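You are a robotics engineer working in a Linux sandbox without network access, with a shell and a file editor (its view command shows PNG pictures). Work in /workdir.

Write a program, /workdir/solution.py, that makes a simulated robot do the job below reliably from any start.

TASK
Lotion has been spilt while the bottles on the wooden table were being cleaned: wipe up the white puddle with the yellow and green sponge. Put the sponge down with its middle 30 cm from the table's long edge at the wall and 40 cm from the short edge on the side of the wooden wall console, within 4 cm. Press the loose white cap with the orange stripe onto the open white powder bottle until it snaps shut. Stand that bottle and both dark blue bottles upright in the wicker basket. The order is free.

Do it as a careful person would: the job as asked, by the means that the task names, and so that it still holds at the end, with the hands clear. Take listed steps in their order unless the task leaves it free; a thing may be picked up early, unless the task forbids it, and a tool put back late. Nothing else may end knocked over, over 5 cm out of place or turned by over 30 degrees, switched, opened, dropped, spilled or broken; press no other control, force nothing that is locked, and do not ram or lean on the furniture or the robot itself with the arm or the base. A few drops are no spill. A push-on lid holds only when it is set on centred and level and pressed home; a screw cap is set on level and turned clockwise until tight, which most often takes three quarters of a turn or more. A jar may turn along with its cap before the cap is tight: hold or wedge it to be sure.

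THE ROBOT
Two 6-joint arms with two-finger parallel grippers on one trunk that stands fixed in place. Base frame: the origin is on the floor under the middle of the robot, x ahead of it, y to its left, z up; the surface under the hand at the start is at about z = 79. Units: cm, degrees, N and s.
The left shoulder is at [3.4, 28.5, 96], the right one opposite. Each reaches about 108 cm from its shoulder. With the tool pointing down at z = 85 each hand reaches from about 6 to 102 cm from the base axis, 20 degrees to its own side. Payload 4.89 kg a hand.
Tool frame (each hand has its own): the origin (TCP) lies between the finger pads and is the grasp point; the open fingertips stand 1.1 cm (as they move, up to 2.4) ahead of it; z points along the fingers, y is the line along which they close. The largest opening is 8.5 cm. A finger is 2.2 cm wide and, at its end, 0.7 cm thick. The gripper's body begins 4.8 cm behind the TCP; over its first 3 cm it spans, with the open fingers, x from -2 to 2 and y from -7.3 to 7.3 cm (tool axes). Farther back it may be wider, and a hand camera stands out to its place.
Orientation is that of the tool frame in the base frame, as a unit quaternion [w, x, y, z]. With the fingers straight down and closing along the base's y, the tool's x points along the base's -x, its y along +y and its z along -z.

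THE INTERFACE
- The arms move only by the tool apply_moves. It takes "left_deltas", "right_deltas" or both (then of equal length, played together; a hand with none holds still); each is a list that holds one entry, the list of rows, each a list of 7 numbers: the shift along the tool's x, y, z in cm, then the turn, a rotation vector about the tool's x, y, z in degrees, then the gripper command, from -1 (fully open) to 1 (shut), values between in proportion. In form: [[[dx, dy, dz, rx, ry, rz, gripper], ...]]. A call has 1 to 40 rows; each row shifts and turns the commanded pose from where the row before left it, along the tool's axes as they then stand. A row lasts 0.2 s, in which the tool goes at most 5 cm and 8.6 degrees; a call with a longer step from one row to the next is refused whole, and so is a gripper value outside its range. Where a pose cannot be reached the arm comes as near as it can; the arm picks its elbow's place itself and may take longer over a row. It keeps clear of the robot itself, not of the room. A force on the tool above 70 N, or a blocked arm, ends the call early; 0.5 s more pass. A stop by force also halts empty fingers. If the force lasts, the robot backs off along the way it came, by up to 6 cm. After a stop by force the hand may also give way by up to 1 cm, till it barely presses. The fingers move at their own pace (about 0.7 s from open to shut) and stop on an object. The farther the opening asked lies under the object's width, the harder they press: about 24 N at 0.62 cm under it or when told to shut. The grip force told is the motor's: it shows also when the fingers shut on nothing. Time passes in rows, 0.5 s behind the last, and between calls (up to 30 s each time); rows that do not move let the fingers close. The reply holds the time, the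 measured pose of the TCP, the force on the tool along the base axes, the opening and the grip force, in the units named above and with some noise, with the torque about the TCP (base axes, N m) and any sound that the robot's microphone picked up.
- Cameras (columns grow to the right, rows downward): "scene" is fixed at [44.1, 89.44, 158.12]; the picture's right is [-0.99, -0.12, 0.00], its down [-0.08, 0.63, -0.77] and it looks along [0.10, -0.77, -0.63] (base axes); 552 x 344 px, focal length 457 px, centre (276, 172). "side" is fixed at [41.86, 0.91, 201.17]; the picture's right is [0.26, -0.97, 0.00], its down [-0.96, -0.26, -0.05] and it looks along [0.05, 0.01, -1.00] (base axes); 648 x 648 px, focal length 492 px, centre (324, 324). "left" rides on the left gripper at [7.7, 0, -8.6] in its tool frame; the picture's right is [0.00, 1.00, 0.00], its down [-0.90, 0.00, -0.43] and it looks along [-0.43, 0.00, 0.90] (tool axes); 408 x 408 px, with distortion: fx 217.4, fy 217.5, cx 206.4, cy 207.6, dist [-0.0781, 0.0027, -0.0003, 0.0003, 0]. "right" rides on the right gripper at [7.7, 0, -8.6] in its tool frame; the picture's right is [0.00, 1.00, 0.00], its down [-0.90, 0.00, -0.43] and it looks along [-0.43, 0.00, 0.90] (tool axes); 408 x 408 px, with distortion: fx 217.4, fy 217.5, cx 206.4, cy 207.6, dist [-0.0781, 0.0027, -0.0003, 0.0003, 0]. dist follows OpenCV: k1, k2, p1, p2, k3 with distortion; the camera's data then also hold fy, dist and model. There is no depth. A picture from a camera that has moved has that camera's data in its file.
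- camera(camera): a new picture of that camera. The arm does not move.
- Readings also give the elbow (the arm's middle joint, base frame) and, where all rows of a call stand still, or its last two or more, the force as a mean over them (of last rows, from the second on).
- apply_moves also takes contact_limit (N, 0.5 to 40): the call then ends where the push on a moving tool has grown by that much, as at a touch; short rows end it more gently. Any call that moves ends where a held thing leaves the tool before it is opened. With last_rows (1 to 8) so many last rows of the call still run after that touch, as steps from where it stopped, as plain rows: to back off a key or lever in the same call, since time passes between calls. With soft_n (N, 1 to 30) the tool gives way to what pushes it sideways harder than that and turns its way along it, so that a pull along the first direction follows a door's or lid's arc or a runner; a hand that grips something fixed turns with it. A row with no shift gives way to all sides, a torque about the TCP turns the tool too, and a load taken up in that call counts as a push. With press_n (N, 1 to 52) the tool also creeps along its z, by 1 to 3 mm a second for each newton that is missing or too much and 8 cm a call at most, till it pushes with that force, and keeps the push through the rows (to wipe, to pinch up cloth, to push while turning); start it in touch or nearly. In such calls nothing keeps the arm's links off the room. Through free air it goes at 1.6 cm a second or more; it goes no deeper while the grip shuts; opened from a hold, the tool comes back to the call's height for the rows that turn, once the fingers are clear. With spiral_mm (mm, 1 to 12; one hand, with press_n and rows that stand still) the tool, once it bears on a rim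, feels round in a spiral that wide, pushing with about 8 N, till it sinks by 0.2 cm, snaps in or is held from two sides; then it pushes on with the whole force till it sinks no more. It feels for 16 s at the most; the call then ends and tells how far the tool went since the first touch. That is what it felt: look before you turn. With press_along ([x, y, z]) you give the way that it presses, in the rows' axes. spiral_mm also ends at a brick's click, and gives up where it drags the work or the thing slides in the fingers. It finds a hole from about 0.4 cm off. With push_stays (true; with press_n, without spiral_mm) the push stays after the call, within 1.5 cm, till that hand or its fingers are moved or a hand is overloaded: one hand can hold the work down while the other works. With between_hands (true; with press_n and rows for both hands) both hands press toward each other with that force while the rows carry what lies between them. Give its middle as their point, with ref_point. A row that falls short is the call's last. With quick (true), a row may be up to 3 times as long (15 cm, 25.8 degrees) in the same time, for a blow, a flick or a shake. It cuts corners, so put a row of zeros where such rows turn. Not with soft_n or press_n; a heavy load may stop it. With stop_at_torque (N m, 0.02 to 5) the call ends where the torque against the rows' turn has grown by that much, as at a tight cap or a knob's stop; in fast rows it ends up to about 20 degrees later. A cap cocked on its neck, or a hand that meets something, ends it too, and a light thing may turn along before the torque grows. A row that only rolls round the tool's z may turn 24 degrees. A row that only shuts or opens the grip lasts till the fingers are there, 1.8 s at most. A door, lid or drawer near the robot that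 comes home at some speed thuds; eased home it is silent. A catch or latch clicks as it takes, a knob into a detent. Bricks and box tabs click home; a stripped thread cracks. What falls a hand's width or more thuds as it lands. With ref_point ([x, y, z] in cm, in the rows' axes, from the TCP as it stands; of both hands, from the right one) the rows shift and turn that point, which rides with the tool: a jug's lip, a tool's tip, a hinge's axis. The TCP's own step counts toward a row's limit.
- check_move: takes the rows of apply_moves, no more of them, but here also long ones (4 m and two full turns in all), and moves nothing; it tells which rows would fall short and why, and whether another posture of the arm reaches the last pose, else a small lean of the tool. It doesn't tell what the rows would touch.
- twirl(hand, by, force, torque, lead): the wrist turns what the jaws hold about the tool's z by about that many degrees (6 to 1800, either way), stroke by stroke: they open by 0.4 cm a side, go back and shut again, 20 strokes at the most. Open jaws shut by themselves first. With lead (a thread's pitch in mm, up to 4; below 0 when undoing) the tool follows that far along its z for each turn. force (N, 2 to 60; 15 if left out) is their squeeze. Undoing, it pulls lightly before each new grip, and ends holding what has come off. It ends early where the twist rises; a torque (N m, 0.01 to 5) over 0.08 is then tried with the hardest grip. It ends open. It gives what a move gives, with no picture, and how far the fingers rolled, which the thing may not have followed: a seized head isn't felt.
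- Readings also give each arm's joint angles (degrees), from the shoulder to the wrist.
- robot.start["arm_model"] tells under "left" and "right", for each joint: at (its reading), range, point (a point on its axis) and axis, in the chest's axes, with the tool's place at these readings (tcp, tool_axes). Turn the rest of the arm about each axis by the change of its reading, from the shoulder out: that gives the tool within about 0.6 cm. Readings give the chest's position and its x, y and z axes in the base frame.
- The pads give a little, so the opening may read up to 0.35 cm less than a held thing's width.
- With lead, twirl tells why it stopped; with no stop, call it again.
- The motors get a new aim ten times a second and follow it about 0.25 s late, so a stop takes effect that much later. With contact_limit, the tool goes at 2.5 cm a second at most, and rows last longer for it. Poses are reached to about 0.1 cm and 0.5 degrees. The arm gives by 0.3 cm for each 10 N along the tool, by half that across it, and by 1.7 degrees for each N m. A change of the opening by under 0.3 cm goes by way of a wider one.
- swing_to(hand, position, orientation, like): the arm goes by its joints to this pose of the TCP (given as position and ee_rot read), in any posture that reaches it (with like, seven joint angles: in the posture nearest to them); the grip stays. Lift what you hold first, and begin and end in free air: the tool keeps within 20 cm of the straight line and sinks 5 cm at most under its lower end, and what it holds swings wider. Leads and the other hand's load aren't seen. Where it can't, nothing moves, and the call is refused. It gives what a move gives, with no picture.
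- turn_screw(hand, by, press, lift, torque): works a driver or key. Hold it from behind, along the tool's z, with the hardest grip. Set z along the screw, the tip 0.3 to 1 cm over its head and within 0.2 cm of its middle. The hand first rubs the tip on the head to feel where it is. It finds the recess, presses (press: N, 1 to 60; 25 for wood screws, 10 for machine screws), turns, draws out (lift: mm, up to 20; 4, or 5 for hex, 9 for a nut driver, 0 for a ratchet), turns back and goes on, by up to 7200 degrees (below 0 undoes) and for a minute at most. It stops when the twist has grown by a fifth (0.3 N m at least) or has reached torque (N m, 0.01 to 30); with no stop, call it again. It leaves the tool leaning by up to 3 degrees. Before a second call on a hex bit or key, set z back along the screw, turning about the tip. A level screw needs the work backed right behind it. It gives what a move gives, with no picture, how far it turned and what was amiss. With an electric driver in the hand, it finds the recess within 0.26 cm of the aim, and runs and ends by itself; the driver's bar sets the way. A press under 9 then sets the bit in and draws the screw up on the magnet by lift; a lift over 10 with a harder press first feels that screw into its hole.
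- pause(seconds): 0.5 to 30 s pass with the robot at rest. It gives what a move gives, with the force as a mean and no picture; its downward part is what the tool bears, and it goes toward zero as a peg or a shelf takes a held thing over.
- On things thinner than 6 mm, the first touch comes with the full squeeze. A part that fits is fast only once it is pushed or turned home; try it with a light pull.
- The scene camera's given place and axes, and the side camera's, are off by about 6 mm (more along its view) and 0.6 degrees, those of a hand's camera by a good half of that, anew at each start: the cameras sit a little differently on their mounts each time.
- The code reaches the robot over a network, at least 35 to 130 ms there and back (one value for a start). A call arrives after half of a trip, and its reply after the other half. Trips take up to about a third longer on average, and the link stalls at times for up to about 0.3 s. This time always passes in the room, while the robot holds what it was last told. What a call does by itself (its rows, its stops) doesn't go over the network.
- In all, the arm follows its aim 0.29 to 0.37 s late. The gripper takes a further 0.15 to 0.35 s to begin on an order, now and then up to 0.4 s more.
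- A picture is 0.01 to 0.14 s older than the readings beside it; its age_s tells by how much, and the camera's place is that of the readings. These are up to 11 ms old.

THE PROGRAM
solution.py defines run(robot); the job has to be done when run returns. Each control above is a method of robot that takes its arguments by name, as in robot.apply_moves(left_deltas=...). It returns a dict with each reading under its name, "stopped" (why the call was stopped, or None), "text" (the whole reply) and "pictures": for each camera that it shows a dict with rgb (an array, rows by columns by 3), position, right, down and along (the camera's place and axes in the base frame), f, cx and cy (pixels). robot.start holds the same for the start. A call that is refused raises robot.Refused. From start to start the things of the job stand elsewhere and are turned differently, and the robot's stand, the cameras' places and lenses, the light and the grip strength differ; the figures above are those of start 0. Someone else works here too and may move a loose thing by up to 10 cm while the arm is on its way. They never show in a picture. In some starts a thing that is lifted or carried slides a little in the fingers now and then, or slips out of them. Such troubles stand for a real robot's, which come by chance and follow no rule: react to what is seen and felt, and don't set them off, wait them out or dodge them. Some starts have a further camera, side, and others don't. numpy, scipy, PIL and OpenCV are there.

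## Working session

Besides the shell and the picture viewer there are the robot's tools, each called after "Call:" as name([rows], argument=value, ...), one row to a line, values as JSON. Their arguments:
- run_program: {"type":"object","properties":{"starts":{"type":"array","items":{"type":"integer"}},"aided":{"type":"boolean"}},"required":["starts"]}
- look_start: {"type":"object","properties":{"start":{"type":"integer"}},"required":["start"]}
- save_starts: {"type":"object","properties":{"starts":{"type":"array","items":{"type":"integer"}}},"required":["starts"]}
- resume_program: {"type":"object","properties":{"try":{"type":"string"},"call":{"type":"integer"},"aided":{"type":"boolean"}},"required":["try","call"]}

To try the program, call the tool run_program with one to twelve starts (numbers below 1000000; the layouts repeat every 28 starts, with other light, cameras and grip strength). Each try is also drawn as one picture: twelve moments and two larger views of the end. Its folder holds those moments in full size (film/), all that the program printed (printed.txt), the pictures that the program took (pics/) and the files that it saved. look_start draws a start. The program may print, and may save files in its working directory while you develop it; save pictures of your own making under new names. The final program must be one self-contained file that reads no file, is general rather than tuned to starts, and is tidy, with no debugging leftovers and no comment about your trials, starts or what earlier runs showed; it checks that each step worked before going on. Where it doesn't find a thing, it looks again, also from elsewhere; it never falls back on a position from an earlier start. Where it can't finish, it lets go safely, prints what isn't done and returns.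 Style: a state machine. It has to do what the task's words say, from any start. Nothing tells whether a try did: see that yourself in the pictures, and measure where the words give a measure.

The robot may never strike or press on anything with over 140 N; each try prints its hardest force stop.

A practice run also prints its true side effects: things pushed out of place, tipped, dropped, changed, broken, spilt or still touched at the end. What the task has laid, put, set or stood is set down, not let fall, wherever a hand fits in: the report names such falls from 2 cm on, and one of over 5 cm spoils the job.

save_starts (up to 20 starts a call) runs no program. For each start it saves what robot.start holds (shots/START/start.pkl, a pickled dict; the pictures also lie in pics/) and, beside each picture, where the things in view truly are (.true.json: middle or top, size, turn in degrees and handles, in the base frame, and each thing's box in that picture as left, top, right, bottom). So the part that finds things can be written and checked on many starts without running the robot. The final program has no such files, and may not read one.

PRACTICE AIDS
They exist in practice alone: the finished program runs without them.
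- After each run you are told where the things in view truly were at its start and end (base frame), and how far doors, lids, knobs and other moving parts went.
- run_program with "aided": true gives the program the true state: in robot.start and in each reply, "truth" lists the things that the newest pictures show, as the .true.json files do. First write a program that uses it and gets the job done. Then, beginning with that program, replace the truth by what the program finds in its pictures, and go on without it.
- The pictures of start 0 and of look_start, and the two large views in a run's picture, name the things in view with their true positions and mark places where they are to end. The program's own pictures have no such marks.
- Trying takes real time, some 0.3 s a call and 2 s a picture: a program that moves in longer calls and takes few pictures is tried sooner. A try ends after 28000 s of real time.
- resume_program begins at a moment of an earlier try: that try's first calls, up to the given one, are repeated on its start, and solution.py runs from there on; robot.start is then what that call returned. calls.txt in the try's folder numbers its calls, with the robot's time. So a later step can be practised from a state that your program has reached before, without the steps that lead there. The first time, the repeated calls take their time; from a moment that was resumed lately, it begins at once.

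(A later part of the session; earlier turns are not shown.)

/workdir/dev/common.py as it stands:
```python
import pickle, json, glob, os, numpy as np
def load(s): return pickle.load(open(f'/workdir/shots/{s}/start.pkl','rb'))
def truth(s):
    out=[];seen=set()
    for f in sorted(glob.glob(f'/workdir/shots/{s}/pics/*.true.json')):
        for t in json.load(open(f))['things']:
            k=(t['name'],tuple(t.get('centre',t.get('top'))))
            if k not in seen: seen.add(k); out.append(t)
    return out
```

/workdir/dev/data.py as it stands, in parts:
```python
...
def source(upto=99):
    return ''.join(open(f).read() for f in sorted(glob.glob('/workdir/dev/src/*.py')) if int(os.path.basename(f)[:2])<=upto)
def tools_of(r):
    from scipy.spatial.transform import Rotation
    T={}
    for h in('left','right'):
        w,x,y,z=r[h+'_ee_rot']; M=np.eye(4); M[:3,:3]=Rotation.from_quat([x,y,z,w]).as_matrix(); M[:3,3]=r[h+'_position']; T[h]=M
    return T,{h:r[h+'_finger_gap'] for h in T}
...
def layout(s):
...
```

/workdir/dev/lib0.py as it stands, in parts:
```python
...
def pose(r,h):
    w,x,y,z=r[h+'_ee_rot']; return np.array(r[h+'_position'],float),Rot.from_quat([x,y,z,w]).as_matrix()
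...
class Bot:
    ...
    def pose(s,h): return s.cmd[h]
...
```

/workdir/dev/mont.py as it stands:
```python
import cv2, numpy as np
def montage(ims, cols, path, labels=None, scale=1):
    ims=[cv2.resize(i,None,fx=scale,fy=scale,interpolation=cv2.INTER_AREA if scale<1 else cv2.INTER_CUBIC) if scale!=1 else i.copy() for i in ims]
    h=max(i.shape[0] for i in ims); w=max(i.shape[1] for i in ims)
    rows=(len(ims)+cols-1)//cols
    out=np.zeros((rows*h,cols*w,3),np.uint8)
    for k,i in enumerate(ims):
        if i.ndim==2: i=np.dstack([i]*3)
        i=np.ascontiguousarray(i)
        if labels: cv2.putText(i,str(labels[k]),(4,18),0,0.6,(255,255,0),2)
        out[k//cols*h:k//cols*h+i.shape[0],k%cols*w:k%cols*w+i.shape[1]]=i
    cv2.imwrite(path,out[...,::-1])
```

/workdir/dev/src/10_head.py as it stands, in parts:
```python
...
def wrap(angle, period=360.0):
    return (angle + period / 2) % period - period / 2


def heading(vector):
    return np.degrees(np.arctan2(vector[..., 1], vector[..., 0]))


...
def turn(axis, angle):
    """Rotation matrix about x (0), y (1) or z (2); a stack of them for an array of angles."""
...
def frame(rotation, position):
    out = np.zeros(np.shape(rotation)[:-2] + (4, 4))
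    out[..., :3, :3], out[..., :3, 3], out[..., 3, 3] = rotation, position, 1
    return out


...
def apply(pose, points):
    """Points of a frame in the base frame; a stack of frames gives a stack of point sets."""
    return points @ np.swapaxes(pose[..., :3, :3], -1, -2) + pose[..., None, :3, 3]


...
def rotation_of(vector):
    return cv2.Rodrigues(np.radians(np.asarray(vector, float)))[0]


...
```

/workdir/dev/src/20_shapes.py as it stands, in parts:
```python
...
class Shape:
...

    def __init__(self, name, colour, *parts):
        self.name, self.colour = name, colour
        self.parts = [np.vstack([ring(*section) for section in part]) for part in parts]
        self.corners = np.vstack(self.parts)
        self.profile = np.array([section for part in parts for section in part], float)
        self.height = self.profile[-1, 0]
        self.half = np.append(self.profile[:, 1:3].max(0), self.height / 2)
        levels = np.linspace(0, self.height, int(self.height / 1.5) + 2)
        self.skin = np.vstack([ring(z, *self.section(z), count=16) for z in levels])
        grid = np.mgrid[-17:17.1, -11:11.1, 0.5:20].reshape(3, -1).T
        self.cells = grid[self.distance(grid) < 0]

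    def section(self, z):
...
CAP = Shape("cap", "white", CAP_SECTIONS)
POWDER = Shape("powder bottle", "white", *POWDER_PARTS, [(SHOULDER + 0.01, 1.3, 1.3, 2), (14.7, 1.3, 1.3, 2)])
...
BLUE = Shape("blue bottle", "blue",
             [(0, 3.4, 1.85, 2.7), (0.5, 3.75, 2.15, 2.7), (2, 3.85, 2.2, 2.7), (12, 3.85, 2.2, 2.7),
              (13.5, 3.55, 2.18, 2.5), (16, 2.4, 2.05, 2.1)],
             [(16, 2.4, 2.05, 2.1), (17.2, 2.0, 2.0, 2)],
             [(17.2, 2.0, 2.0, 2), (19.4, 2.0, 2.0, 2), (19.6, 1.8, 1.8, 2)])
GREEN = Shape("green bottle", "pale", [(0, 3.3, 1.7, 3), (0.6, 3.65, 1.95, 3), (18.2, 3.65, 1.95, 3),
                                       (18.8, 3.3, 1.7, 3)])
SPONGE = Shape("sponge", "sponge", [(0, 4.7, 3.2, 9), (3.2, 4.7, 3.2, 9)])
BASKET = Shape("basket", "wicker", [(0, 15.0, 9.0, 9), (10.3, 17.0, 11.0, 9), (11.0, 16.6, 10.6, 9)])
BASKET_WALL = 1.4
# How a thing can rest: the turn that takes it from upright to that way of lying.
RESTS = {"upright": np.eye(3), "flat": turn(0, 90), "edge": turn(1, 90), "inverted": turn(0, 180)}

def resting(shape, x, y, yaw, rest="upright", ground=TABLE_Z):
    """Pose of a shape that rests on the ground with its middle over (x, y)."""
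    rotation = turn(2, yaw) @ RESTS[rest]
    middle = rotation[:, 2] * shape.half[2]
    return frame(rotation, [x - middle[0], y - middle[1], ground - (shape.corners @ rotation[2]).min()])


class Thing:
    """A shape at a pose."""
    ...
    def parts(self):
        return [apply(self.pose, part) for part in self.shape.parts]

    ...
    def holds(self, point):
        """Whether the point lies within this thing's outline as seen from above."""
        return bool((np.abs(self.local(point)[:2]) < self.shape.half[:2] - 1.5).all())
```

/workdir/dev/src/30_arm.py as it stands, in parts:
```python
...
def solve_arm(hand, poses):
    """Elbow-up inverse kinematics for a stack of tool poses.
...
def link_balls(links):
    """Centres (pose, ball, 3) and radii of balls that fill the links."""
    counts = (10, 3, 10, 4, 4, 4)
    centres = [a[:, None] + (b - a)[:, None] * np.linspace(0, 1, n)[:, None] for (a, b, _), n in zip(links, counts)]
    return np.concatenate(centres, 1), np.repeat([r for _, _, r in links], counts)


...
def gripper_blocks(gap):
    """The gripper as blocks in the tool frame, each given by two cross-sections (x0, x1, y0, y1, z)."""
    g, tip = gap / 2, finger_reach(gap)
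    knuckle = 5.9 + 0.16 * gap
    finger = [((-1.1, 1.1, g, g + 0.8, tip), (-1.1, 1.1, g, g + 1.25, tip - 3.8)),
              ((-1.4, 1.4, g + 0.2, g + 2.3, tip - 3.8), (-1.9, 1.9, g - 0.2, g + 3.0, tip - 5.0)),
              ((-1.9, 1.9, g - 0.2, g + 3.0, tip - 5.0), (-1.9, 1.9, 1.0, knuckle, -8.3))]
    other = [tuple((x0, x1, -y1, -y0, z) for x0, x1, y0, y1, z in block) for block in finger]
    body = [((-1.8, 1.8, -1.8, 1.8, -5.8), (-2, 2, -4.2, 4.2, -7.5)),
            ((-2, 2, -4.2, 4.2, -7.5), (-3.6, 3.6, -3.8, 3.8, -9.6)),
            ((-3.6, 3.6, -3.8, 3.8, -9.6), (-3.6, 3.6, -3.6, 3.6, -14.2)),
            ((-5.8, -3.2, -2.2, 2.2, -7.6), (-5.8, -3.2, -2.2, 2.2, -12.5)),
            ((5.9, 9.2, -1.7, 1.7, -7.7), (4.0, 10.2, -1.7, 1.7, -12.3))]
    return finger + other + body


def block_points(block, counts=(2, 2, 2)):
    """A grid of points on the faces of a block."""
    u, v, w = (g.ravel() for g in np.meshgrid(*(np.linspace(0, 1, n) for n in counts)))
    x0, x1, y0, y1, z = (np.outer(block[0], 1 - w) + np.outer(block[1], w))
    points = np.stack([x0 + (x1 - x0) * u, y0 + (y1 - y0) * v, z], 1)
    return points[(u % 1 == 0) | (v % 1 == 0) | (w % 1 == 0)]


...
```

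View /workdir/dev/m1.png

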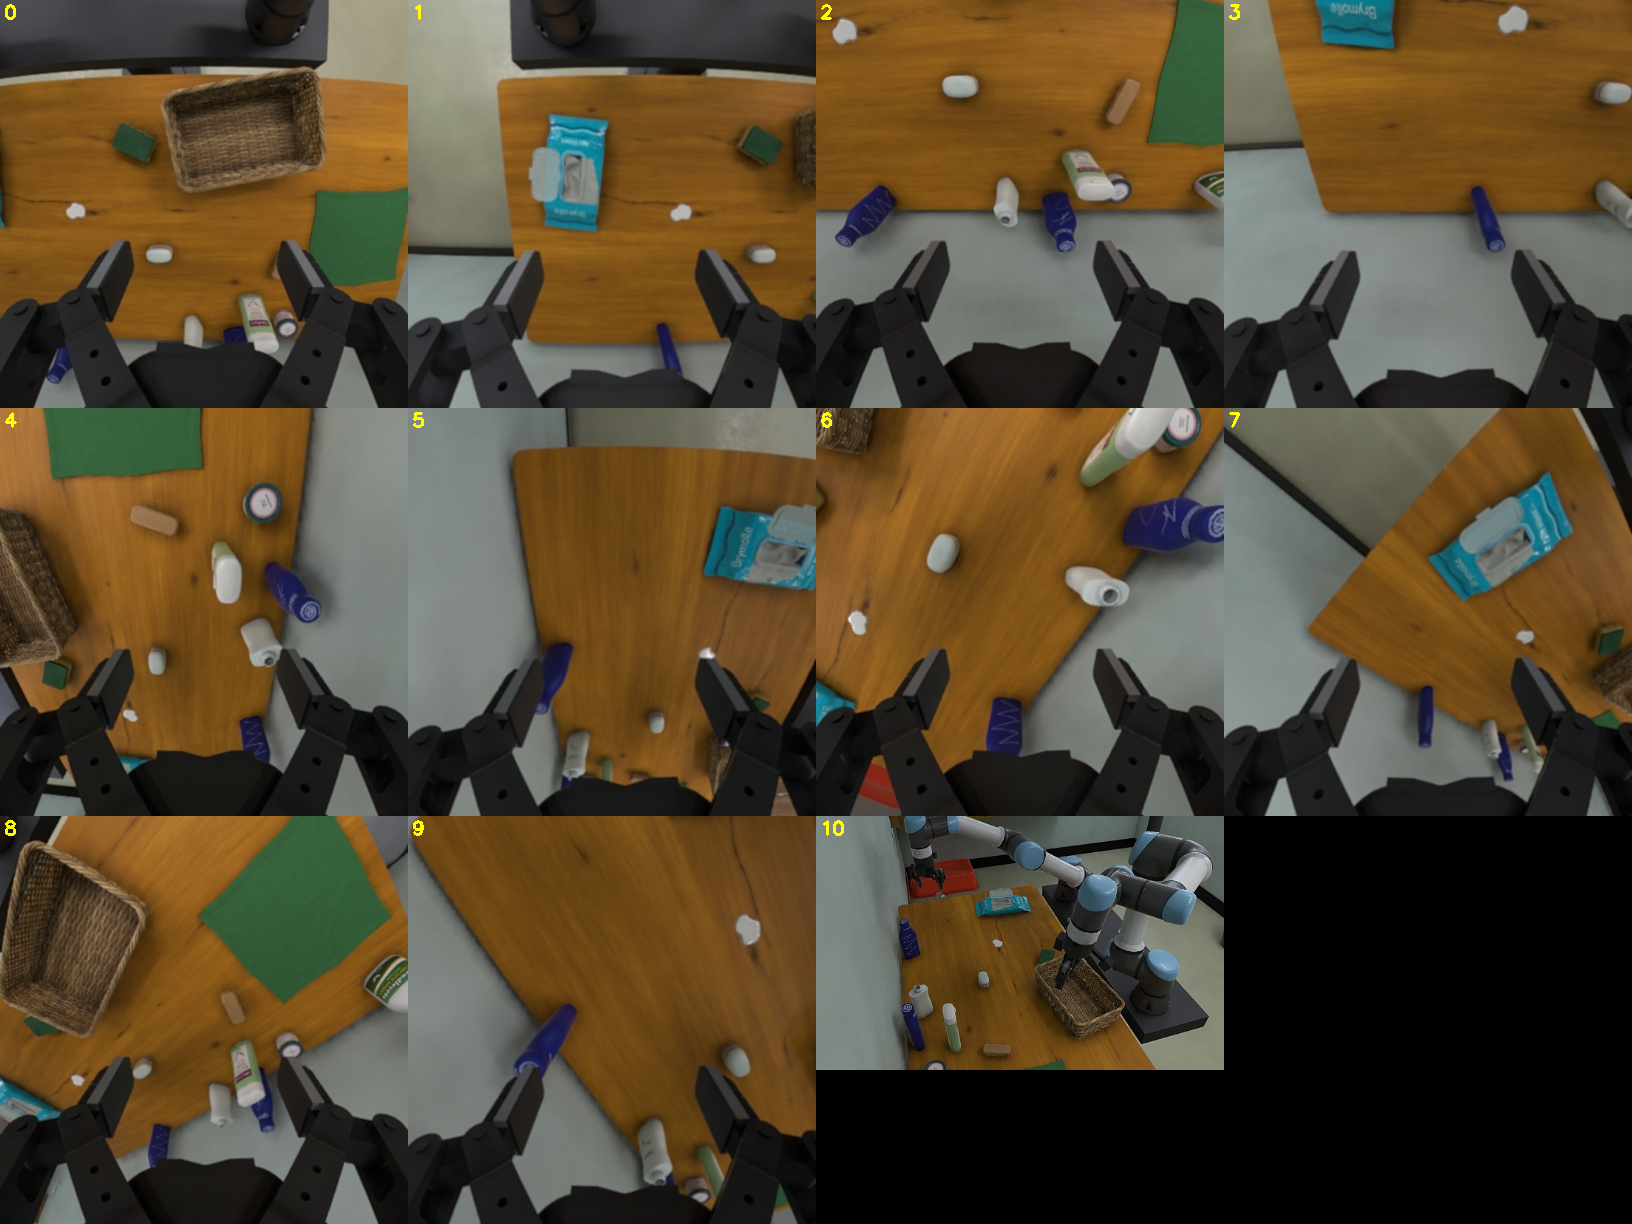

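```bash
cd /workdir/dev; python - <<'E'
s=open('src/30_arm.py').read()
s=s.replace("body = [((-1.8, 1.8, -1.8, 1.8, -4.8), (-2, 2, -4.2, 4.2, -7.5)),","body = [((-1.8, 1.8, -1.8, 1.8, -5.8), (-2, 2, -4.2, 4.2, -7.5)),")
open('src/30_arm.py','w').write(s)
E
cat > src/40_view.py <<'E'
# ------------------------------------------------------------------ pictures

UNSEEN, WOOD, WHITE, NAVY, LEAF, YELLOW, PALE, WICKER, OTHER = range(9)
COLOURS = {"white": [WHITE], "blue": [NAVY], "pale": [WHITE, PALE], "sponge": [LEAF, YELLOW], "wicker": [WICKER]}


def grown(mask, pixels):
    """A mask made wider (or narrower, below 0) by that many pixels."""
    if pixels:
        disc = cv2.getStructuringElement(cv2.MORPH_ELLIPSE, (2 * abs(pixels) + 1,) * 2)
        mask = (cv2.dilate if pixels > 0 else cv2.erode)(mask.astype(np.uint8), disc)
    return mask > 0


def sort_colours(rgb):
    """The colour class of each pixel; brightness is judged against the wood in the same picture."""
    red, green, blue = np.moveaxis(cv2.GaussianBlur(rgb.astype(np.float32), (0, 0), 0.8) + 4, -1, 0)
    warm, yellow = np.log(red / green), np.log(green / blue)
    wood = (yellow > 0.64) & (warm > 0.24) & (warm < 0.7)
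    light = green / (np.median(green[wood]) if wood.sum() > 500 else 85)
    wicker = (warm > 0.08) & (warm < 0.4) & (yellow > 0.16) & (yellow < 0.64) & (light < 1.7)
    navy = (yellow < -0.28) & (warm > -0.4) & (warm < 0.3) & (light > 0.12)
    classes = [(WOOD, wood),
               (NAVY, grown(grown(navy, 2), -2)),
               (WHITE, (np.abs(warm) < 0.19) & (np.abs(yellow - 0.04) < 0.2) & (light > 0.8)),
               (LEAF, (warm < -0.25) & (yellow > 0.05)),
               (YELLOW, (warm < 0.24) & (yellow > 0.55)),
               (PALE, (warm < 0.02) & (yellow > 0.2) & (light > 0.8)),
               (WICKER, cv2.blur(wicker.astype(np.float32), (5, 5)) > 0.5)]
    return np.select([mask for _, mask in classes], [label for label, _ in classes], OTHER).astype(np.uint8)


class View:
    """One picture as a pinhole camera sees it, with the robot itself masked out."""

    def __init__(self, name, picture, mount, tools, gaps, carried=()):
        self.name, self.mount, self.by_hand = name, mount, name in HANDS
        self.given = frame(np.array([picture[k] for k in ("right", "down", "along")], float).T, picture["position"])
        self.pose = self.given @ frame(rotation_of(mount[3:]), mount[:3])
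        self.focal = float(picture["f"])
        self.centre = np.array([picture["cx"], picture["cy"]], float) - 0.5
        rgb = np.ascontiguousarray(picture["rgb"][..., :3])
        inside = np.ones(rgb.shape[:2], np.uint8)
        if picture.get("dist") is not None:
            border = 20
            lens = np.array([[self.focal, 0, self.centre[0]], [0, picture.get("fy", self.focal), self.centre[1]],
                             [0, 0, 1]])
            self.centre += border
            ideal = np.array([[self.focal, 0, self.centre[0]], [0, self.focal, self.centre[1]], [0, 0, 1]])
            size = (rgb.shape[1] + 2 * border, rgb.shape[0] + 2 * border)
            maps = cv2.initUndistortRectifyMap(lens, np.array(picture["dist"], float), None, ideal, size, cv2.CV_32F)
            rgb = cv2.remap(rgb, *maps, cv2.INTER_CUBIC, borderMode=cv2.BORDER_REPLICATE)
            inside = cv2.remap(inside, *maps, cv2.INTER_NEAREST)
        self.rgb, self.size = rgb, rgb.shape[:2]
        self.colours = sort_colours(rgb)
        self.colours[(inside == 0) | self.robot_mask(tools, gaps)] = UNSEEN
        self.carried = self.silhouette([part for thing in carried for part in thing.parts()], 5)
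        self.masks = {}

    def remount(self):
        self.pose = self.given @ frame(rotation_of(self.mount[3:]), self.mount[:3])

    def project(self, points):
        """Pixel places and depths of points."""
        local = (points - self.pose[:3, 3]) @ self.pose[:3, :3]
        depth = np.maximum(local[..., 2], 0.5)
        return local[..., :2] * (self.focal / depth)[..., None] + self.centre, local[..., 2]

    def lookup(self, image, points):
        """What an image of this view holds where the points appear; 0 outside of it."""
        pixels, depth = self.project(points)
        return self.at(image, pixels) * (depth > 1)

    def at(self, image, pixels):
        column, row = np.moveaxis(np.rint(np.clip(pixels, -1, 5000)).astype(np.intp), -1, 0)
        inside = (column >= 0) & (column < self.size[1]) & (row >= 0) & (row < self.size[0])
        return image[row * inside, column * inside] * inside

    def silhouette(self, parts, grow=0):
        """Mask of the convex hulls of these sets of points."""
        mask = np.zeros(self.size, np.uint8)
        for part in parts:
            pixels, depth = self.project(part)
            if depth.max() > 1:
                hull = cv2.convexHull(np.rint(np.clip(pixels[depth > 1], -4000, 4000) * 16).astype(np.int32))
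                cv2.fillConvexPoly(mask, hull, 1, shift=4)
        return grown(mask, grow)

    def robot_mask(self, tools, gaps):
        mask = np.zeros(self.size, bool)
        for hand, tool in tools.items():
            blocks = [apply(tool, block_points(block)) for block in gripper_blocks(gaps[hand])]
            if hand == self.name:
                dark = grown(grown(self.colours == OTHER, -1), 1)
                mask |= self.silhouette(blocks[0:6:3], 2) | grown(self.silhouette(blocks[:8], 14) & dark, 2)
                mask |= self.silhouette(blocks[:8]) & (self.colours != WOOD)
                continue
            arm = self.silhouette(blocks, 6).astype(np.uint8)
            centres, radii = link_balls(solve_arm(hand, tool[None])[2])
            for pixel, depth, radius in zip(*self.project(centres[0]), radii + 1.8):
                if depth > 1.5 * radius and np.abs(pixel).max() < 3000:
                    slant = np.sqrt(1 + ((pixel - self.centre) ** 2).sum() / self.focal ** 2)
                    cv2.circle(arm, tuple(map(int, pixel)), int(self.focal * radius * slant / depth), 1, -1)
            mask |= (arm > 0) & (self.colours != WOOD)
        return mask

    def match(self, colour, table, held=False):
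        """1 where the picture has this colour, -1 where it has another and 0 where it cannot tell.

        Beyond the table, white things cannot be told from the wall.
        """
        if (colour, held) not in self.masks:
            own = np.isin(self.colours, COLOURS[colour])
            known = (self.colours != UNSEEN) & (held | ~self.carried)
            if WHITE in COLOURS[colour] and not held:
                known &= self.silhouette([table.outline(-1.0)]) | ~(own | (self.colours == OTHER))
            self.masks[colour, held] = (np.where(own, 1, -1) * known).astype(np.int8)
        return self.masks[colour, held]


E
cat > t_view.py <<'E'
from data import *
exec(source(40))
PAL=np.array([[0,0,0],[150,90,20],[255,255,255],[0,0,255],[0,160,0],[255,255,0],[170,255,170],[255,120,200],[110,110,110]],np.uint8)
ims=[]
for run,idx in [('009_start59',[0,4,10]),('009_start62',[0,6]),('005_start36',[-1,-3]),('007_start36',[1,3]),('008_start36',[1,3,-1])]:
    P=pickle.load(open(f'../runs/{run}/pics.pkl','rb'))
    for i in idx:
        p=P[i]; v=View(p['cam'],p,np.zeros(6),*tools_of(p['read']))
        a,b=v.rgb,PAL[v.colours]
        ims+=[cv2.resize(a,(330,330),interpolation=cv2.INTER_AREA),cv2.resize(b,(330,330),interpolation=cv2.INTER_AREA)]
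montage(ims,6,'m1.png')
E
python t_view.py
```

```text
(no output)
```

View /workdir/dev/m1.png

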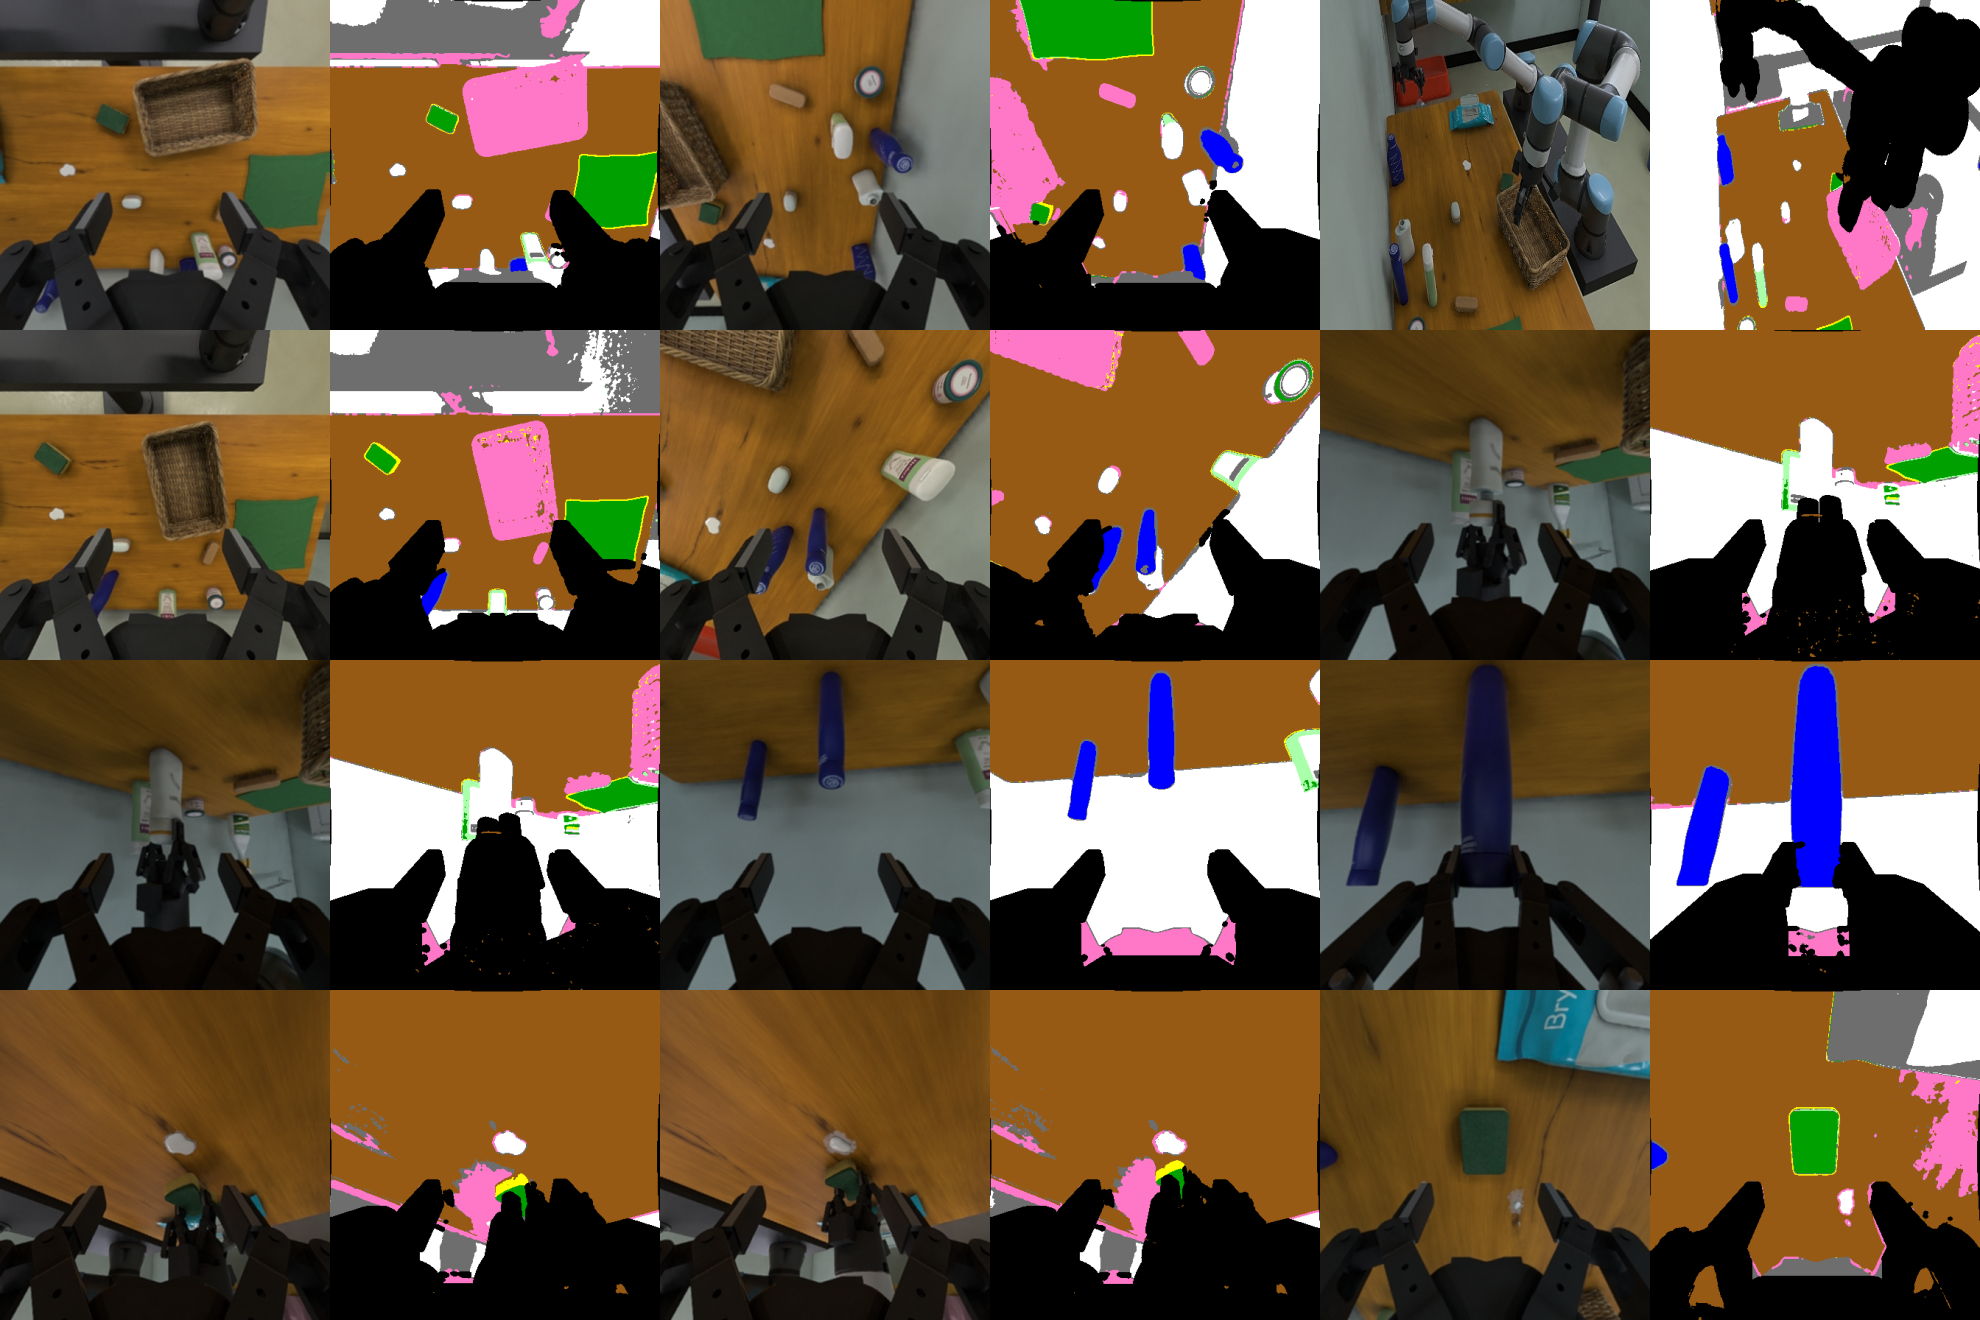

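```bash
cd /workdir/dev; python - <<'E'
s=open('src/40_view.py').read()
s=s.replace('''    light = green / (np.median(green[wood]) if wood.sum() > 500 else 85)
''','''    light = green / (np.median(green[wood]) if wood.sum() > 500 else 85)
    grain = cv2.blur(np.abs(np.log(green / cv2.blur(green, (7, 7)))), (7, 7))
    wood |= (yellow > 0.4) & (warm > 0.29) & (warm < 0.6) & (grain < 0.03) & (light > 0.5)
''')
s=s.replace('''    return np.select([mask for _, mask in classes], [label for label, _ in classes], OTHER).astype(np.uint8)
''','''    return np.select([mask for _, mask in classes], [label for label, _ in classes], OTHER).astype(np.uint8), light
''')
s=s.replace('"""The colour class of each pixel; brightness is judged against the wood in the same picture."""','"""The colour class of each pixel, and its brightness as against the wood in the same picture."""')
s=s.replace("self.colours = sort_colours(rgb)","self.colours, self.light = sort_colours(rgb)")
s=s.replace('''                dark = grown(grown(self.colours == OTHER, -1), 1)
                mask |= self.silhouette(blocks[0:6:3], 2) | grown(self.silhouette(blocks[:8], 14) & dark, 2)
                mask |= self.silhouette(blocks[:8]) & (self.colours != WOOD)
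''','''                dark = (self.colours == OTHER) | (self.light < 0.45) & (self.colours != NAVY)
                near = self.silhouette(blocks[:8], 14)
                near[-90:] = True
                mask |= self.silhouette(blocks[:8], 1) | grown(near & grown(grown(dark, -1), 1), 2)
''')
s=s.replace("mask |= (arm > 0) & (self.colours != WOOD)","mask |= (arm > 0) & ((self.colours != WOOD) | (self.light < 0.5))")
open('src/40_view.py','w').write(s)
E
cat > src/45_world.py <<'E'
# ------------------------------------------------------------------ the model of the table

class Table:
    """The table top: its middle, with x toward the wall and y away from the console."""

    def __init__(self, pose):
        self.pose, self.half = pose, np.array(TABLE_SIZE) / 2

    def local(self, points):
        return (points - self.pose[:3, 3]) @ self.pose[:3, :3]

    def outline(self, margin=0.0):
        """Points round the edge of the top."""
        t = np.linspace(-1, 1, 12)
        edge = np.vstack([np.stack([t, 0 * t + side], 1)[:, ::order] for side in (-1, 1) for order in (-1, 1)])
        return apply(self.pose, np.append(edge * (self.half + margin), 0 * edge[:, :1], 1))

    def inset(self, points):
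        """How far the points lie inside the edge."""
        return (self.half - np.abs(self.local(points)[..., :2])).min(-1)

    def distance(self, points):
        """Distance of points from the table and from the wall behind it."""
        local = self.local(points)
        return np.minimum(np.maximum(local[..., 2], -self.inset(points)), self.half[0] + 0.8 - local[..., 0])

    @property
    def sponge_goal(self):
        return apply(self.pose, np.array([[self.half[0] - SPONGE_FROM_WALL, SPONGE_FROM_END - self.half[1], 0]]))[0]


def level_grid(low, high, step, heights=(TABLE_Z,)):
    """Points (height, x, y, 3) of a level grid."""
    z, x, y = np.meshgrid(heights, np.arange(low[0], high[0], step), np.arange(low[1], high[1], step), indexing="ij")
    return np.stack([x, y, z], -1).astype(np.float32)


class World:
    """What the robot knows: the table, the things it has a shape for, and the room taken by all else."""

    def __init__(self):
        self.table = None
        self.things = {}
        self.clutter = None
        self.clutter_origin = None

    def others(self, *names):
        return [thing for name, thing in self.things.items() if name not in names]

    def in_basket(self, thing):
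        return thing.shape is not BASKET and "basket" in self.things and self.things["basket"].holds(thing.middle)

    def ground(self, point):
        basket = self.things.get("basket")
        return TABLE_Z + (BASKET_FLOOR if basket is not None and basket.holds(point) else 0.0)

    def clutter_distance(self, points):
        cells = np.rint(points - self.clutter_origin).astype(np.intp)
        inside = np.clip(cells, 0, np.array(self.clutter.shape) - 1)
        return self.clutter[inside[..., 0], inside[..., 1], inside[..., 2]] + np.abs(cells - inside).max(-1)

    def distance(self, points, skip=(), enough=8.0):
        """Distance of points from everything but the table and the named things, cut off at enough."""
        out = np.minimum(self.clutter_distance(points), enough)
        for thing in self.others(*skip):
            near = ((points - thing.middle) ** 2).sum(-1) < (np.linalg.norm(thing.shape.half) + enough) ** 2
            if near.any():
                out[near] = np.minimum(out[near], thing.distance(points[near]))
        return out


E
cat > src/50_fit.py <<'E'
# ------------------------------------------------------------------ finding things in pictures

Edges = namedtuple("Edges", "points normals offsets found sigma")
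Rating = namedtuple("Rating", "share count")
ON_GROUND = np.array([3.0, 3.0, 0, 0, 0, 25.0])


def outline(view, thing):
    """Points on the thing's outline in this view: their places, pixels and outward normals."""
    parts, samples = thing.parts(), []
    for part in parts:
        pixels, depth = view.project(part)
        if depth.min() < 2:
            continue
        hull = cv2.convexHull(pixels.astype(np.float32), returnPoints=False)[:, 0]
        hull = np.append(hull, hull[0])
        sides = np.diff(pixels[hull], axis=0)
        lengths = np.linalg.norm(sides, axis=1) + 1e-9
        ends = np.cumsum(lengths)
        along = np.arange(1.0, ends[-1], np.clip(ends[-1] / 70, 3.0, 10.0))
        side = np.searchsorted(ends, along)
        share = (1 - (ends[side] - along) / lengths[side])[:, None]
        near, far = (1 - share) / depth[hull[side], None], share / depth[hull[side + 1], None]
        samples.append(np.hstack([(near * part[hull[side]] + far * part[hull[side + 1]]) / (near + far),
                                  pixels[hull[side]] + share * sides[side],
                                  sides[side, ::-1] * [1, -1] / lengths[side, None]]))
    samples = np.vstack(samples + [np.zeros((0, 7))])
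    keep = view.at(view.colours, samples[:, 3:5]) != UNSEEN
    if len(parts) > 1 and keep.any():
        keep &= ~view.at(view.silhouette(parts), samples[:, 3:5] + 2.0 * samples[:, 5:])
    return samples[keep, :3], samples[keep, 3:5], samples[keep, 5:]


def hidden(view, points, others):
    """Which points lie behind one of these things."""
    rays = view.pose[:3, 3] - points
    rays /= np.linalg.norm(rays, axis=1, keepdims=True)
    out = np.zeros(len(points), bool)
    for thing in others:
        to_middle = thing.middle - points
        ahead = np.maximum((to_middle * rays).sum(1), 0)
        close = np.linalg.norm(to_middle - ahead[:, None] * rays, axis=1) < np.linalg.norm(thing.shape.half) + 1
        if close.any():
            steps = points[close, None] + rays[close, None] * np.arange(1.5, 36, 1.2)[:, None]
            out[close] |= thing.distance(steps).min(1) < 0.6
    return out


def edges(view, thing, world, others, reach, held=False):
    """How far out (in pixels) the edge of the thing's colour lies from each point of its outline."""
    points, pixels, normals = outline(view, thing)
    match = view.match(thing.shape.colour, world.table, held)
    keep = (view.at(match, pixels + 2.5 * normals) != 0) & (view.at(match, pixels - 2.5 * normals) != 0)
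    keep[keep] = ~hidden(view, points[keep], others)
    if not keep.any():
        return None
    points, pixels, normals = points[keep], pixels[keep], normals[keep]
    scale = view.focal / view.project(points)[1]
    span = int(np.clip(reach * np.median(scale), 3, 26))
    t = np.arange(-span - 2.5, span + 3)
    profile = view.at(match, pixels[:, None] + normals[:, None] * t[:, None])
    window = np.lib.stride_tricks.sliding_window_view(profile, 6, axis=1)
    step = window @ np.array([1, 1, 1, -1, -1, -1]) * (window != 0).all(2)
    best = np.argmax(step - np.abs(np.arange(-span, span + 1)) * (1.5 / span), 1)
    found, offsets = step[np.arange(len(best)), best] >= 4, (best - span).astype(float)

    t = np.arange(-3, 3.1, 0.5)
    across = (pixels[:, None] + normals[:, None] * (offsets[:, None] + t)[..., None]).astype(np.float32)
    slope = np.linalg.norm(np.diff(cv2.remap(view.rgb, across, None, cv2.INTER_LINEAR).astype(float), axis=1), axis=2)
    weight = np.maximum(slope - 0.4 * slope.max(1, keepdims=True), 1e-6)
    offsets += weight @ (t[1:] - 0.25) / weight.sum(1)
    return Edges(points, normals, offsets, found, np.hypot(0.6, thing.shape.slack * scale))


def slopes(view, thing, seen):
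    """How the outline moves with a twist of the thing about its middle and with one of the camera."""
    rotation = view.pose[:3, :3]
    local = (seen.points - view.pose[:3, 3]) @ rotation
    push = np.append(seen.normals, -(seen.normals * local[:, :2]).sum(1, keepdims=True) / local[:, 2:], 1)
    push *= view.focal / local[:, 2:]
    turned = push @ rotation.T
    return (np.hstack([turned, np.radians(np.cross(seen.points - thing.middle, turned))]),
            -np.hstack([push, np.radians(np.cross(local, push))]))


def weights(seen, looseness):
    """Robust weights; neighbours on an outline err alike, so a view counts as a few points only."""
    sigma = seen.sigma * looseness
    return seen.found / (sigma ** 2 * (1 + (seen.offsets / (2 * sigma)) ** 2) ** 2) * min(1.0, 20 / len(sigma))


def twisted(thing, twist):
    rotation = rotation_of(twist[3:])
    middle = thing.middle
    return Thing(thing.shape, frame(rotation, middle + twist[:3] - rotation @ middle) @ thing.pose)


def fit(thing, views, world, others, spread=ON_GROUND, axes=np.eye(3), held=False):
    """Move the thing, within the spread given along and about the axes, till it fits the pictures."""
    basis = np.kron(np.eye(2), axes) * spread
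    total = np.zeros(6)
    for reach, looseness in ((2.2, 4), (1.8, 3), (1.2, 2), (0.8, 1.5), (0.6, 1), (0.6, 1)):
        matrix, vector, useful = np.eye(6), -total, []
        for view in views:
            seen = edges(view, thing, world, others, reach, held)
            if seen is not None:
                rows = slopes(view, thing, seen)[0] @ basis
                weighted = rows.T * weights(seen, looseness * (1 if view.by_hand else 1.5))
                matrix, vector = matrix + weighted @ rows, vector + weighted @ seen.offsets
                useful.append(view)
        step = np.linalg.solve(matrix, vector)
        thing, total, views = twisted(thing, basis @ step), total + step, useful
    return thing


def rate(thing, views, world, others, held=False):
    """The share of the thing's visible outline that the pictures bear out, and how much is visible."""
    good = count = 0
    for view in views:
        seen = edges(view, thing, world, others, 0.8, held)
        if seen is not None:
            good += (seen.found & (np.abs(seen.offsets) < seen.sigma * (2.5 if view.by_hand else 3.5))).sum()
            count += len(seen.found)
    return Rating(good / (count + 5), count)


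def calibrate(sightings, mounts, world, skill):
    """Fit the cameras' mounts and the things together; sightings are (name, views) of things at rest."""
    cameras = list(mounts)
    size = 6 * len(cameras) + 4 * len(sightings)
    for reach, looseness in ((2.0, 3), (1.5, 2), (0.8, 1.5), (0.6, 1), (0.6, 1)):
        matrix, vector = np.eye(size) * 1e-2, np.zeros(size)
        for k, camera in enumerate(cameras):
            block = slice(6 * k, 6 * k + 6)
            matrix[block, block] = np.diag(skill[camera] ** -2.0)
            vector[block] = -mounts[camera] / skill[camera] ** 2
        for k, (name, views) in enumerate(sightings):
            thing, first = world.things[name], 6 * len(cameras) + 4 * k
            for view in views:
                seen = edges(view, thing, world, world.others(name), reach)
                if seen is not None:
                    by_thing, by_camera = slopes(view, thing, seen)
                    rows = np.zeros((len(by_thing), size))
                    rows[:, 6 * cameras.index(view.name) + np.arange(6)] = by_camera
                    rows[:, first:first + 3], rows[:, first + 3] = by_thing[:, [0, 1, 5]], 1
                    weighted = rows.T * weights(seen, looseness)
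                    matrix, vector = matrix + weighted @ rows, vector + weighted @ seen.offsets
        step = np.linalg.solve(matrix, vector)
        for k, camera in enumerate(cameras):
            mounts[camera] += step[6 * k:6 * k + 6]
        for (name, views), (x, y, yaw, _) in zip(sightings, step[6 * len(cameras):].reshape(-1, 4)):
            world.things[name] = twisted(world.things[name], np.array([x, y, 0, 0, 0, yaw]))
            for view in views:
                view.remount()


def search(shape, views, world, others, rests=("upright",), near=None):
    """The best-fitting pose of a shape on the table, with its rating; anywhere, or near a point."""
    corners = world.table.outline()
    low, high = corners.min(0) - 3, corners.max(0) + 3
    if near is not None:
        low, high = np.maximum(low, near[0] - near[1]), np.minimum(high, near[0] + near[1])
    models = [Thing(shape, resting(shape, 0, 0, 0, rest)) for rest in rests]
    top = max(apply(model.pose, shape.corners)[:, 2].max() for model in models)
    grid = level_grid(low, high, 1.0, np.arange(TABLE_Z + 1, top + 2.5, 2.0))
    votes, voters = np.zeros(grid.shape[:3], np.float32), np.ones(grid.shape[:3], np.float32)
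    for view in views:
        match = view.match(shape.colour, world.table)
        taken = view.silhouette([part for thing in others if thing.shape is not BASKET for part in thing.parts()], 2)
        vote = view.lookup(np.where(view.colours == WOOD, -1.0, np.where(match > 0, 1, 0.4 * match) * ~taken), grid)
        votes += vote
        voters += vote != 0
    evidence, guesses = votes / voters, []
    size = int(np.linalg.norm(shape.half)) + 3
    kernel_grid = level_grid((-size, -size), (size + 1, size + 1), 1.0, grid[:, 0, 0, 2])
    for rest in rests:
        for yaw in range(0, 180 if rest in ("upright", "inverted") else 360, 15):
            distance = shape.distance(Thing(shape, resting(shape, 0, 0, yaw, rest)).local(kernel_grid))
            inside, shell = distance < 0, (distance > 1) & (distance < 2.6)
            score = sum(cv2.filter2D(layer, -1, (core / inside.sum()).astype(np.float32))
                        - cv2.filter2D(np.maximum(layer, 0), -1, (rim / shell.sum()).astype(np.float32))
                        for layer, core, rim in zip(evidence, inside, shell))
            for i, j in np.argwhere((score == ndimage.maximum_filter(score, 7)) & (score > 0.08)):
                guesses.append((score[i, j], grid[0, i, j], yaw, rest))
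    best, tried = (None, Rating(0.0, 0)), []
    for _, point, yaw, rest in sorted(guesses, key=lambda guess: -guess[0]):
        if len(tried) >= 4 + 2 * len(rests) or best[1].share > 0.85:
            break
        if any(rest == r and np.linalg.norm(point - p) < 4 and abs(wrap(yaw - y, 180)) < 50 for p, y, r in tried):
            continue
        tried.append((point, yaw, rest))
        ground = TABLE_Z if shape is BASKET else world.ground(point)
        thing = fit(Thing(shape, resting(shape, *point[:2], yaw, rest, ground)), views, world, others)
        if all(other.distance(thing.middle[None])[0] > 0.5 for other in others if other.shape is not BASKET):
            best = max(best, (thing, rate(thing, views, world, others)), key=lambda pair: pair[1].share)
    return best


def find_table(views):
    """The table, from the wood that the hand cameras see at its height; None if too little is seen."""
    step = 0.5
    grid = level_grid((0, -110), (140, 130), step)[0]
    labels = np.array([view.lookup(view.colours, grid) for view in views if view.by_hand])
    wood = (labels == WOOD).sum(0)
    regions, count = ndimage.label(grown(grown(2 * wood > np.maximum((labels != UNSEEN).sum(0), 1), -3), 3))
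    if not count:
        return None
    top = grid[regions == 1 + np.argmax(np.bincount(regions.ravel())[1:])]
    rotation = turn(2, wrap(cv2.minAreaRect(np.ascontiguousarray(top[:, :2]))[2], 90))
    local = top @ rotation
    far, right = np.percentile(local[:, 0], 99.8) + step / 2, np.percentile(local[:, 1], 0.2) - step / 2
    if abs(far - local[:, 0].min() - TABLE_SIZE[0]) > 4 or local[:, 1].max() - right < 0.75 * TABLE_SIZE[1]:
        return None
    return Table(frame(rotation, rotation @ [far - TABLE_SIZE[0] / 2, right + TABLE_SIZE[1] / 2, TABLE_Z]))


def map_clutter(views, world):
    """Note the room taken by things without a shape: where no camera sees through to the wood."""
    corners = world.table.outline()
    grid = level_grid(corners.min(0) - 6, corners.max(0) + 6, 1.0, np.arange(TABLE_Z, TABLE_Z + 34))
    free = np.zeros(grid.shape[:3], np.uint8)
    for view in views:
        bare = grown(np.isin(view.colours, (WOOD, LEAF)), -1)
        free += view.lookup(bare, grid)
    foot = (free[0] == 0) & (world.table.inset(grid[0]) > 1.5)
    for thing in world.things.values():
        foot &= thing.shape.distance(thing.local(grid[0] * [1, 1, 0] + thing.middle * UP)) > 2.5
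    solid = np.logical_and.accumulate(free == 0) & grown(grown(foot, -1), 1)
    solid[28:] = False
    world.clutter = (ndimage.distance_transform_edt(~solid) - 0.7).transpose(1, 2, 0).astype(np.float32)
    world.clutter_origin = grid[0, 0, 0].astype(float)


E
python - <<'E'
s=open('/workdir/dev/src/20_shapes.py').read()
s=s.replace('''    def __init__(self, name, colour, *parts):
        self.name, self.colour = name, colour''','''    def __init__(self, name, colour, *parts, slack=0.07):
        self.name, self.colour, self.slack = name, colour, slack''')
s=s.replace('''        grid = np.mgrid[-17:17.1, -11:11.1, 0.5:20].reshape(3, -1).T
        self.cells = grid[self.distance(grid) < 0]
''','')
s=s.replace("[(0, 4.7, 3.2, 9), (3.2, 4.7, 3.2, 9)])","[(0, 4.7, 3.2, 9), (3.2, 4.7, 3.2, 9)], slack=0.15)")
s=s.replace("(11.0, 16.6, 10.6, 9)])","(11.0, 16.6, 10.6, 9)],\n               slack=0.3)")
s=s.replace("(18.8, 3.3, 1.7, 3)])","(18.8, 3.3, 1.7, 3)], slack=0.15)")
open('/workdir/dev/src/20_shapes.py','w').write(s)
E
cat > t_det.py <<'E'
from data import *
import time
exec(source(50))
ims=[]
def overlay(v,W):
    im=v.rgb.copy()
    for t in W.things.values():
        for p in outline(v,t)[1]: cv2.circle(im,(int(p[0]+.5),int(p[1]+.5)),0,(255,0,0),-1)
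    return im
for s in map(int,sys.argv[1:]):
    P=pickle.load(open(f'../runs/009_start{s}/pics.pkl','rb')); t0=time.time()
    mounts={c:np.zeros(6) for c in('left','right','scene')}
    V=[View(p['cam'],p,mounts[p['cam']],*tools_of(p['read'])) for p in P]
    W=World(); W.table=find_table(V); L,tab=layout(s)
    print(s,'table err',np.round(W.table.pose[:2,3]-tab[:2],2),round(heading(W.table.pose[:3,0]),2),round(time.time()-t0,1))
    for n,sh in [('basket',BASKET),('blue1',BLUE),('blue2',BLUE),('green',GREEN),('powder',POWDER),('cap',CAP),('sponge',SPONGE)]:
        t,r=search(sh,V,W,W.others())
        if t is not None: W.things[n]=t
        print(' ',n,round(r.share,2),r.count,end=';')
    print(round(time.time()-t0,1))
    skill={'left':np.array([.33]*3+[.35]*3),'right':np.array([.33]*3+[.35]*3),'scene':np.array([.6,.6,1.2,.6,.6,.6])}
    def rep():
        for n,t in W.things.items():
            c=[l for l in L if n.startswith(l[0])]
            if c:
                l=min(c,key=lambda l:np.hypot(*(t.middle[:2]-l[1:3])))
                print(f' {n} {t.middle[0]-l[1]:.2f} {t.middle[1]-l[2]:.2f} {wrap(t.yaw-l[3],180):.1f} r{rate(t,V,W,W.others(n)).share:.2f}',end=';')
        print()
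    calibrate([(n,V) for n in W.things],mounts,W,skill); rep()
    print({k:np.round(m,2).tolist() for k,m in mounts.items()})
    map_clutter(V,W); print(round(time.time()-t0,1))
    h=(W.clutter<0).sum(2); ims.append(cv2.resize(cv2.applyColorMap((h*9).astype(np.uint8),cv2.COLORMAP_JET)[::-1,::-1,::-1],None,fx=3,fy=3,interpolation=0))
montage(ims,3,'m1.png')
E
python t_det.py 58 59 60 62 65 66
```

```text
58 table err [-0.25  0.75] 0.0 0.2
  basket 0.74 344;  blue1 0.75 584;  blue2 0.65 460;  green 0.93 225;  powder 0.7 442;  cap 0.61 271;  sponge 0.69 237;2.8
 basket -0.00 0.07 0.3 r0.93; blue1 -0.03 0.06 -0.6 r0.93; blue2 -0.08 0.10 -2.0 r0.96; green 0.05 0.04 -0.2 r0.90; powder -0.01 0.06 1.7 r0.98; cap -0.01 0.03 0.0 r0.90; sponge 0.02 0.02 0.3 r0.92;
{'left': [0.06, -0.26, 0.57, -0.28, 0.31, 0.18], 'right': [0.19, 0.09, -0.68, 0.09, -0.11, 0.3], 'scene': [0.73, -0.42, -0.27, 0.39, 0.09, -0.01]}
3.3
59 table err [-0.33  0.23] 0.58 0.2
  basket 0.89 265;  blue1 0.9 480;  blue2 0.62 430;  green 0.82 310;  powder 0.83 292;  cap 0.67 284;  sponge 0.79 186;2.6
 basket 0.14 -0.07 -0.5 r0.90; blue1 0.09 -0.09 2.2 r0.97; blue2 0.05 -0.08 -1.3 r0.92; green 0.11 -0.06 -1.1 r0.90; powder 0.10 -0.07 -0.3 r0.96; cap 0.09 -0.13 -0.3 r0.83; sponge 0.07 -0.21 -1.0 r0.91;
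{'left': [0.11, 0.13, -0.32, 0.11, 0.13, 0.21], 'right': [-0.25, -0.27, 0.3, 0.13, -0.1, 0.27], 'scene': [-0.25, -0.18, -0.83, 0.2, 0.22, 0.23]}
3.2
60 table err [-0.75 -0.25] 0.0 0.2
  basket 0.9 349;  blue1 0.7 411;  blue2 0.62 309;  green 0.85 390;  powder 0.7 154;  cap 0.73 228;  sponge 0.83 226;2.6
 basket -0.04 0.03 0.4 r0.94; blue1 -0.09 -0.02 1.2 r0.94; blue2 -0.07 -0.01 -0.2 r0.94; green -0.00 0.05 0.1 r0.90; powder -0.09 -0.02 -1.1 r0.95; cap -0.03 0.01 -0.0 r0.80; sponge -0.07 -0.03 -0.0 r0.88;
{'left': [-0.1, 0.39, 0.02, -0.38, 0.19, 0.09], 'right': [0.05, 0.06, 0.84, -0.27, 0.11, 0.01], 'scene': [0.0, 0.0, 0.0, 0.0, 0.0, 0.0]}
3.1
62 table err [-0.16  0.42] -0.41 0.2
  basket 0.92 306;  blue1 0.79 582;  blue2 0.73 551;  green 0.75 212;  powder 0.77 332;  cap 0.65 257;  sponge 0.66 272;2.8
 basket -0.10 -0.04 -0.1 r0.94; blue1 -0.11 -0.13 -1.8 r0.93; blue2 -0.09 -0.00 2.2 r0.81; powder -0.08 -0.09 -1.0 r0.95; cap -0.06 -0.10 0.1 r0.79; sponge -0.03 -0.03 -0.8 r0.81;
{'left': [-0.16, -0.27, -0.17, 0.15, -0.01, 0.0], 'right': [-0.11, -0.01, -0.12, -0.26, -0.15, -0.3], 'scene': [-0.27, -0.37, -0.59, -0.23, -0.13, 0.32]}
3.4
65 table err [-0.79  0.31] 0.21 0.2
  basket 0.91 232;  blue1 0.79 565;  blue2 0.78 381;  green 0.92 330;  powder 0.75 141;  cap 0.83 239;  sponge 0.8 212;2.5
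 basket 0.08 0.14 0.5 r0.93; blue1 -0.05 0.16 1.0 r0.96; blue2 -0.09 0.10 -1.3 r0.91; green 0.01 0.10 -0.0 r0.95; powder -0.08 0.09 0.7 r0.95; cap -0.03 0.07 0.5 r0.91; sponge -0.08 0.24 0.1 r0.86;
{'left': [-0.24, 0.15, -0.5, -0.36, 0.31, 0.12], 'right': [0.26, -0.06, 0.01, -0.05, -0.21, -0.17], 'scene': [0.38, 0.37, 1.84, -0.41, -0.55, -0.75]}
3.0
66 table err [-0.25  0.25] 0.0 0.2
  basket 0.88 326;  blue1 0.78 522;  blue2 0.72 418;  green 0.87 372;  powder 0.82 487;  cap 0.79 219;  sponge 0.86 200;2.5
 basket -0.15 -0.02 0.4 r0.94; blue1 -0.08 0.04 -0.1 r0.93; blue2 -0.10 0.05 1.7 r0.84; green -0.04 0.03 0.0 r0.94; powder -0.08 0.01 -1.2 r0.95; cap -0.07 0.01 0.4 r0.88; sponge -0.09 0.03 1.0 r0.90;
{'left': [-0.11, 0.39, 0.16, 0.12, -0.14, -0.06], 'right': [0.02, 0.07, 0.65, 0.02, -0.13, 0.13], 'scene': [0.18, 0.38, -0.63, 0.03, 0.77, 0.59]}
3.0
```

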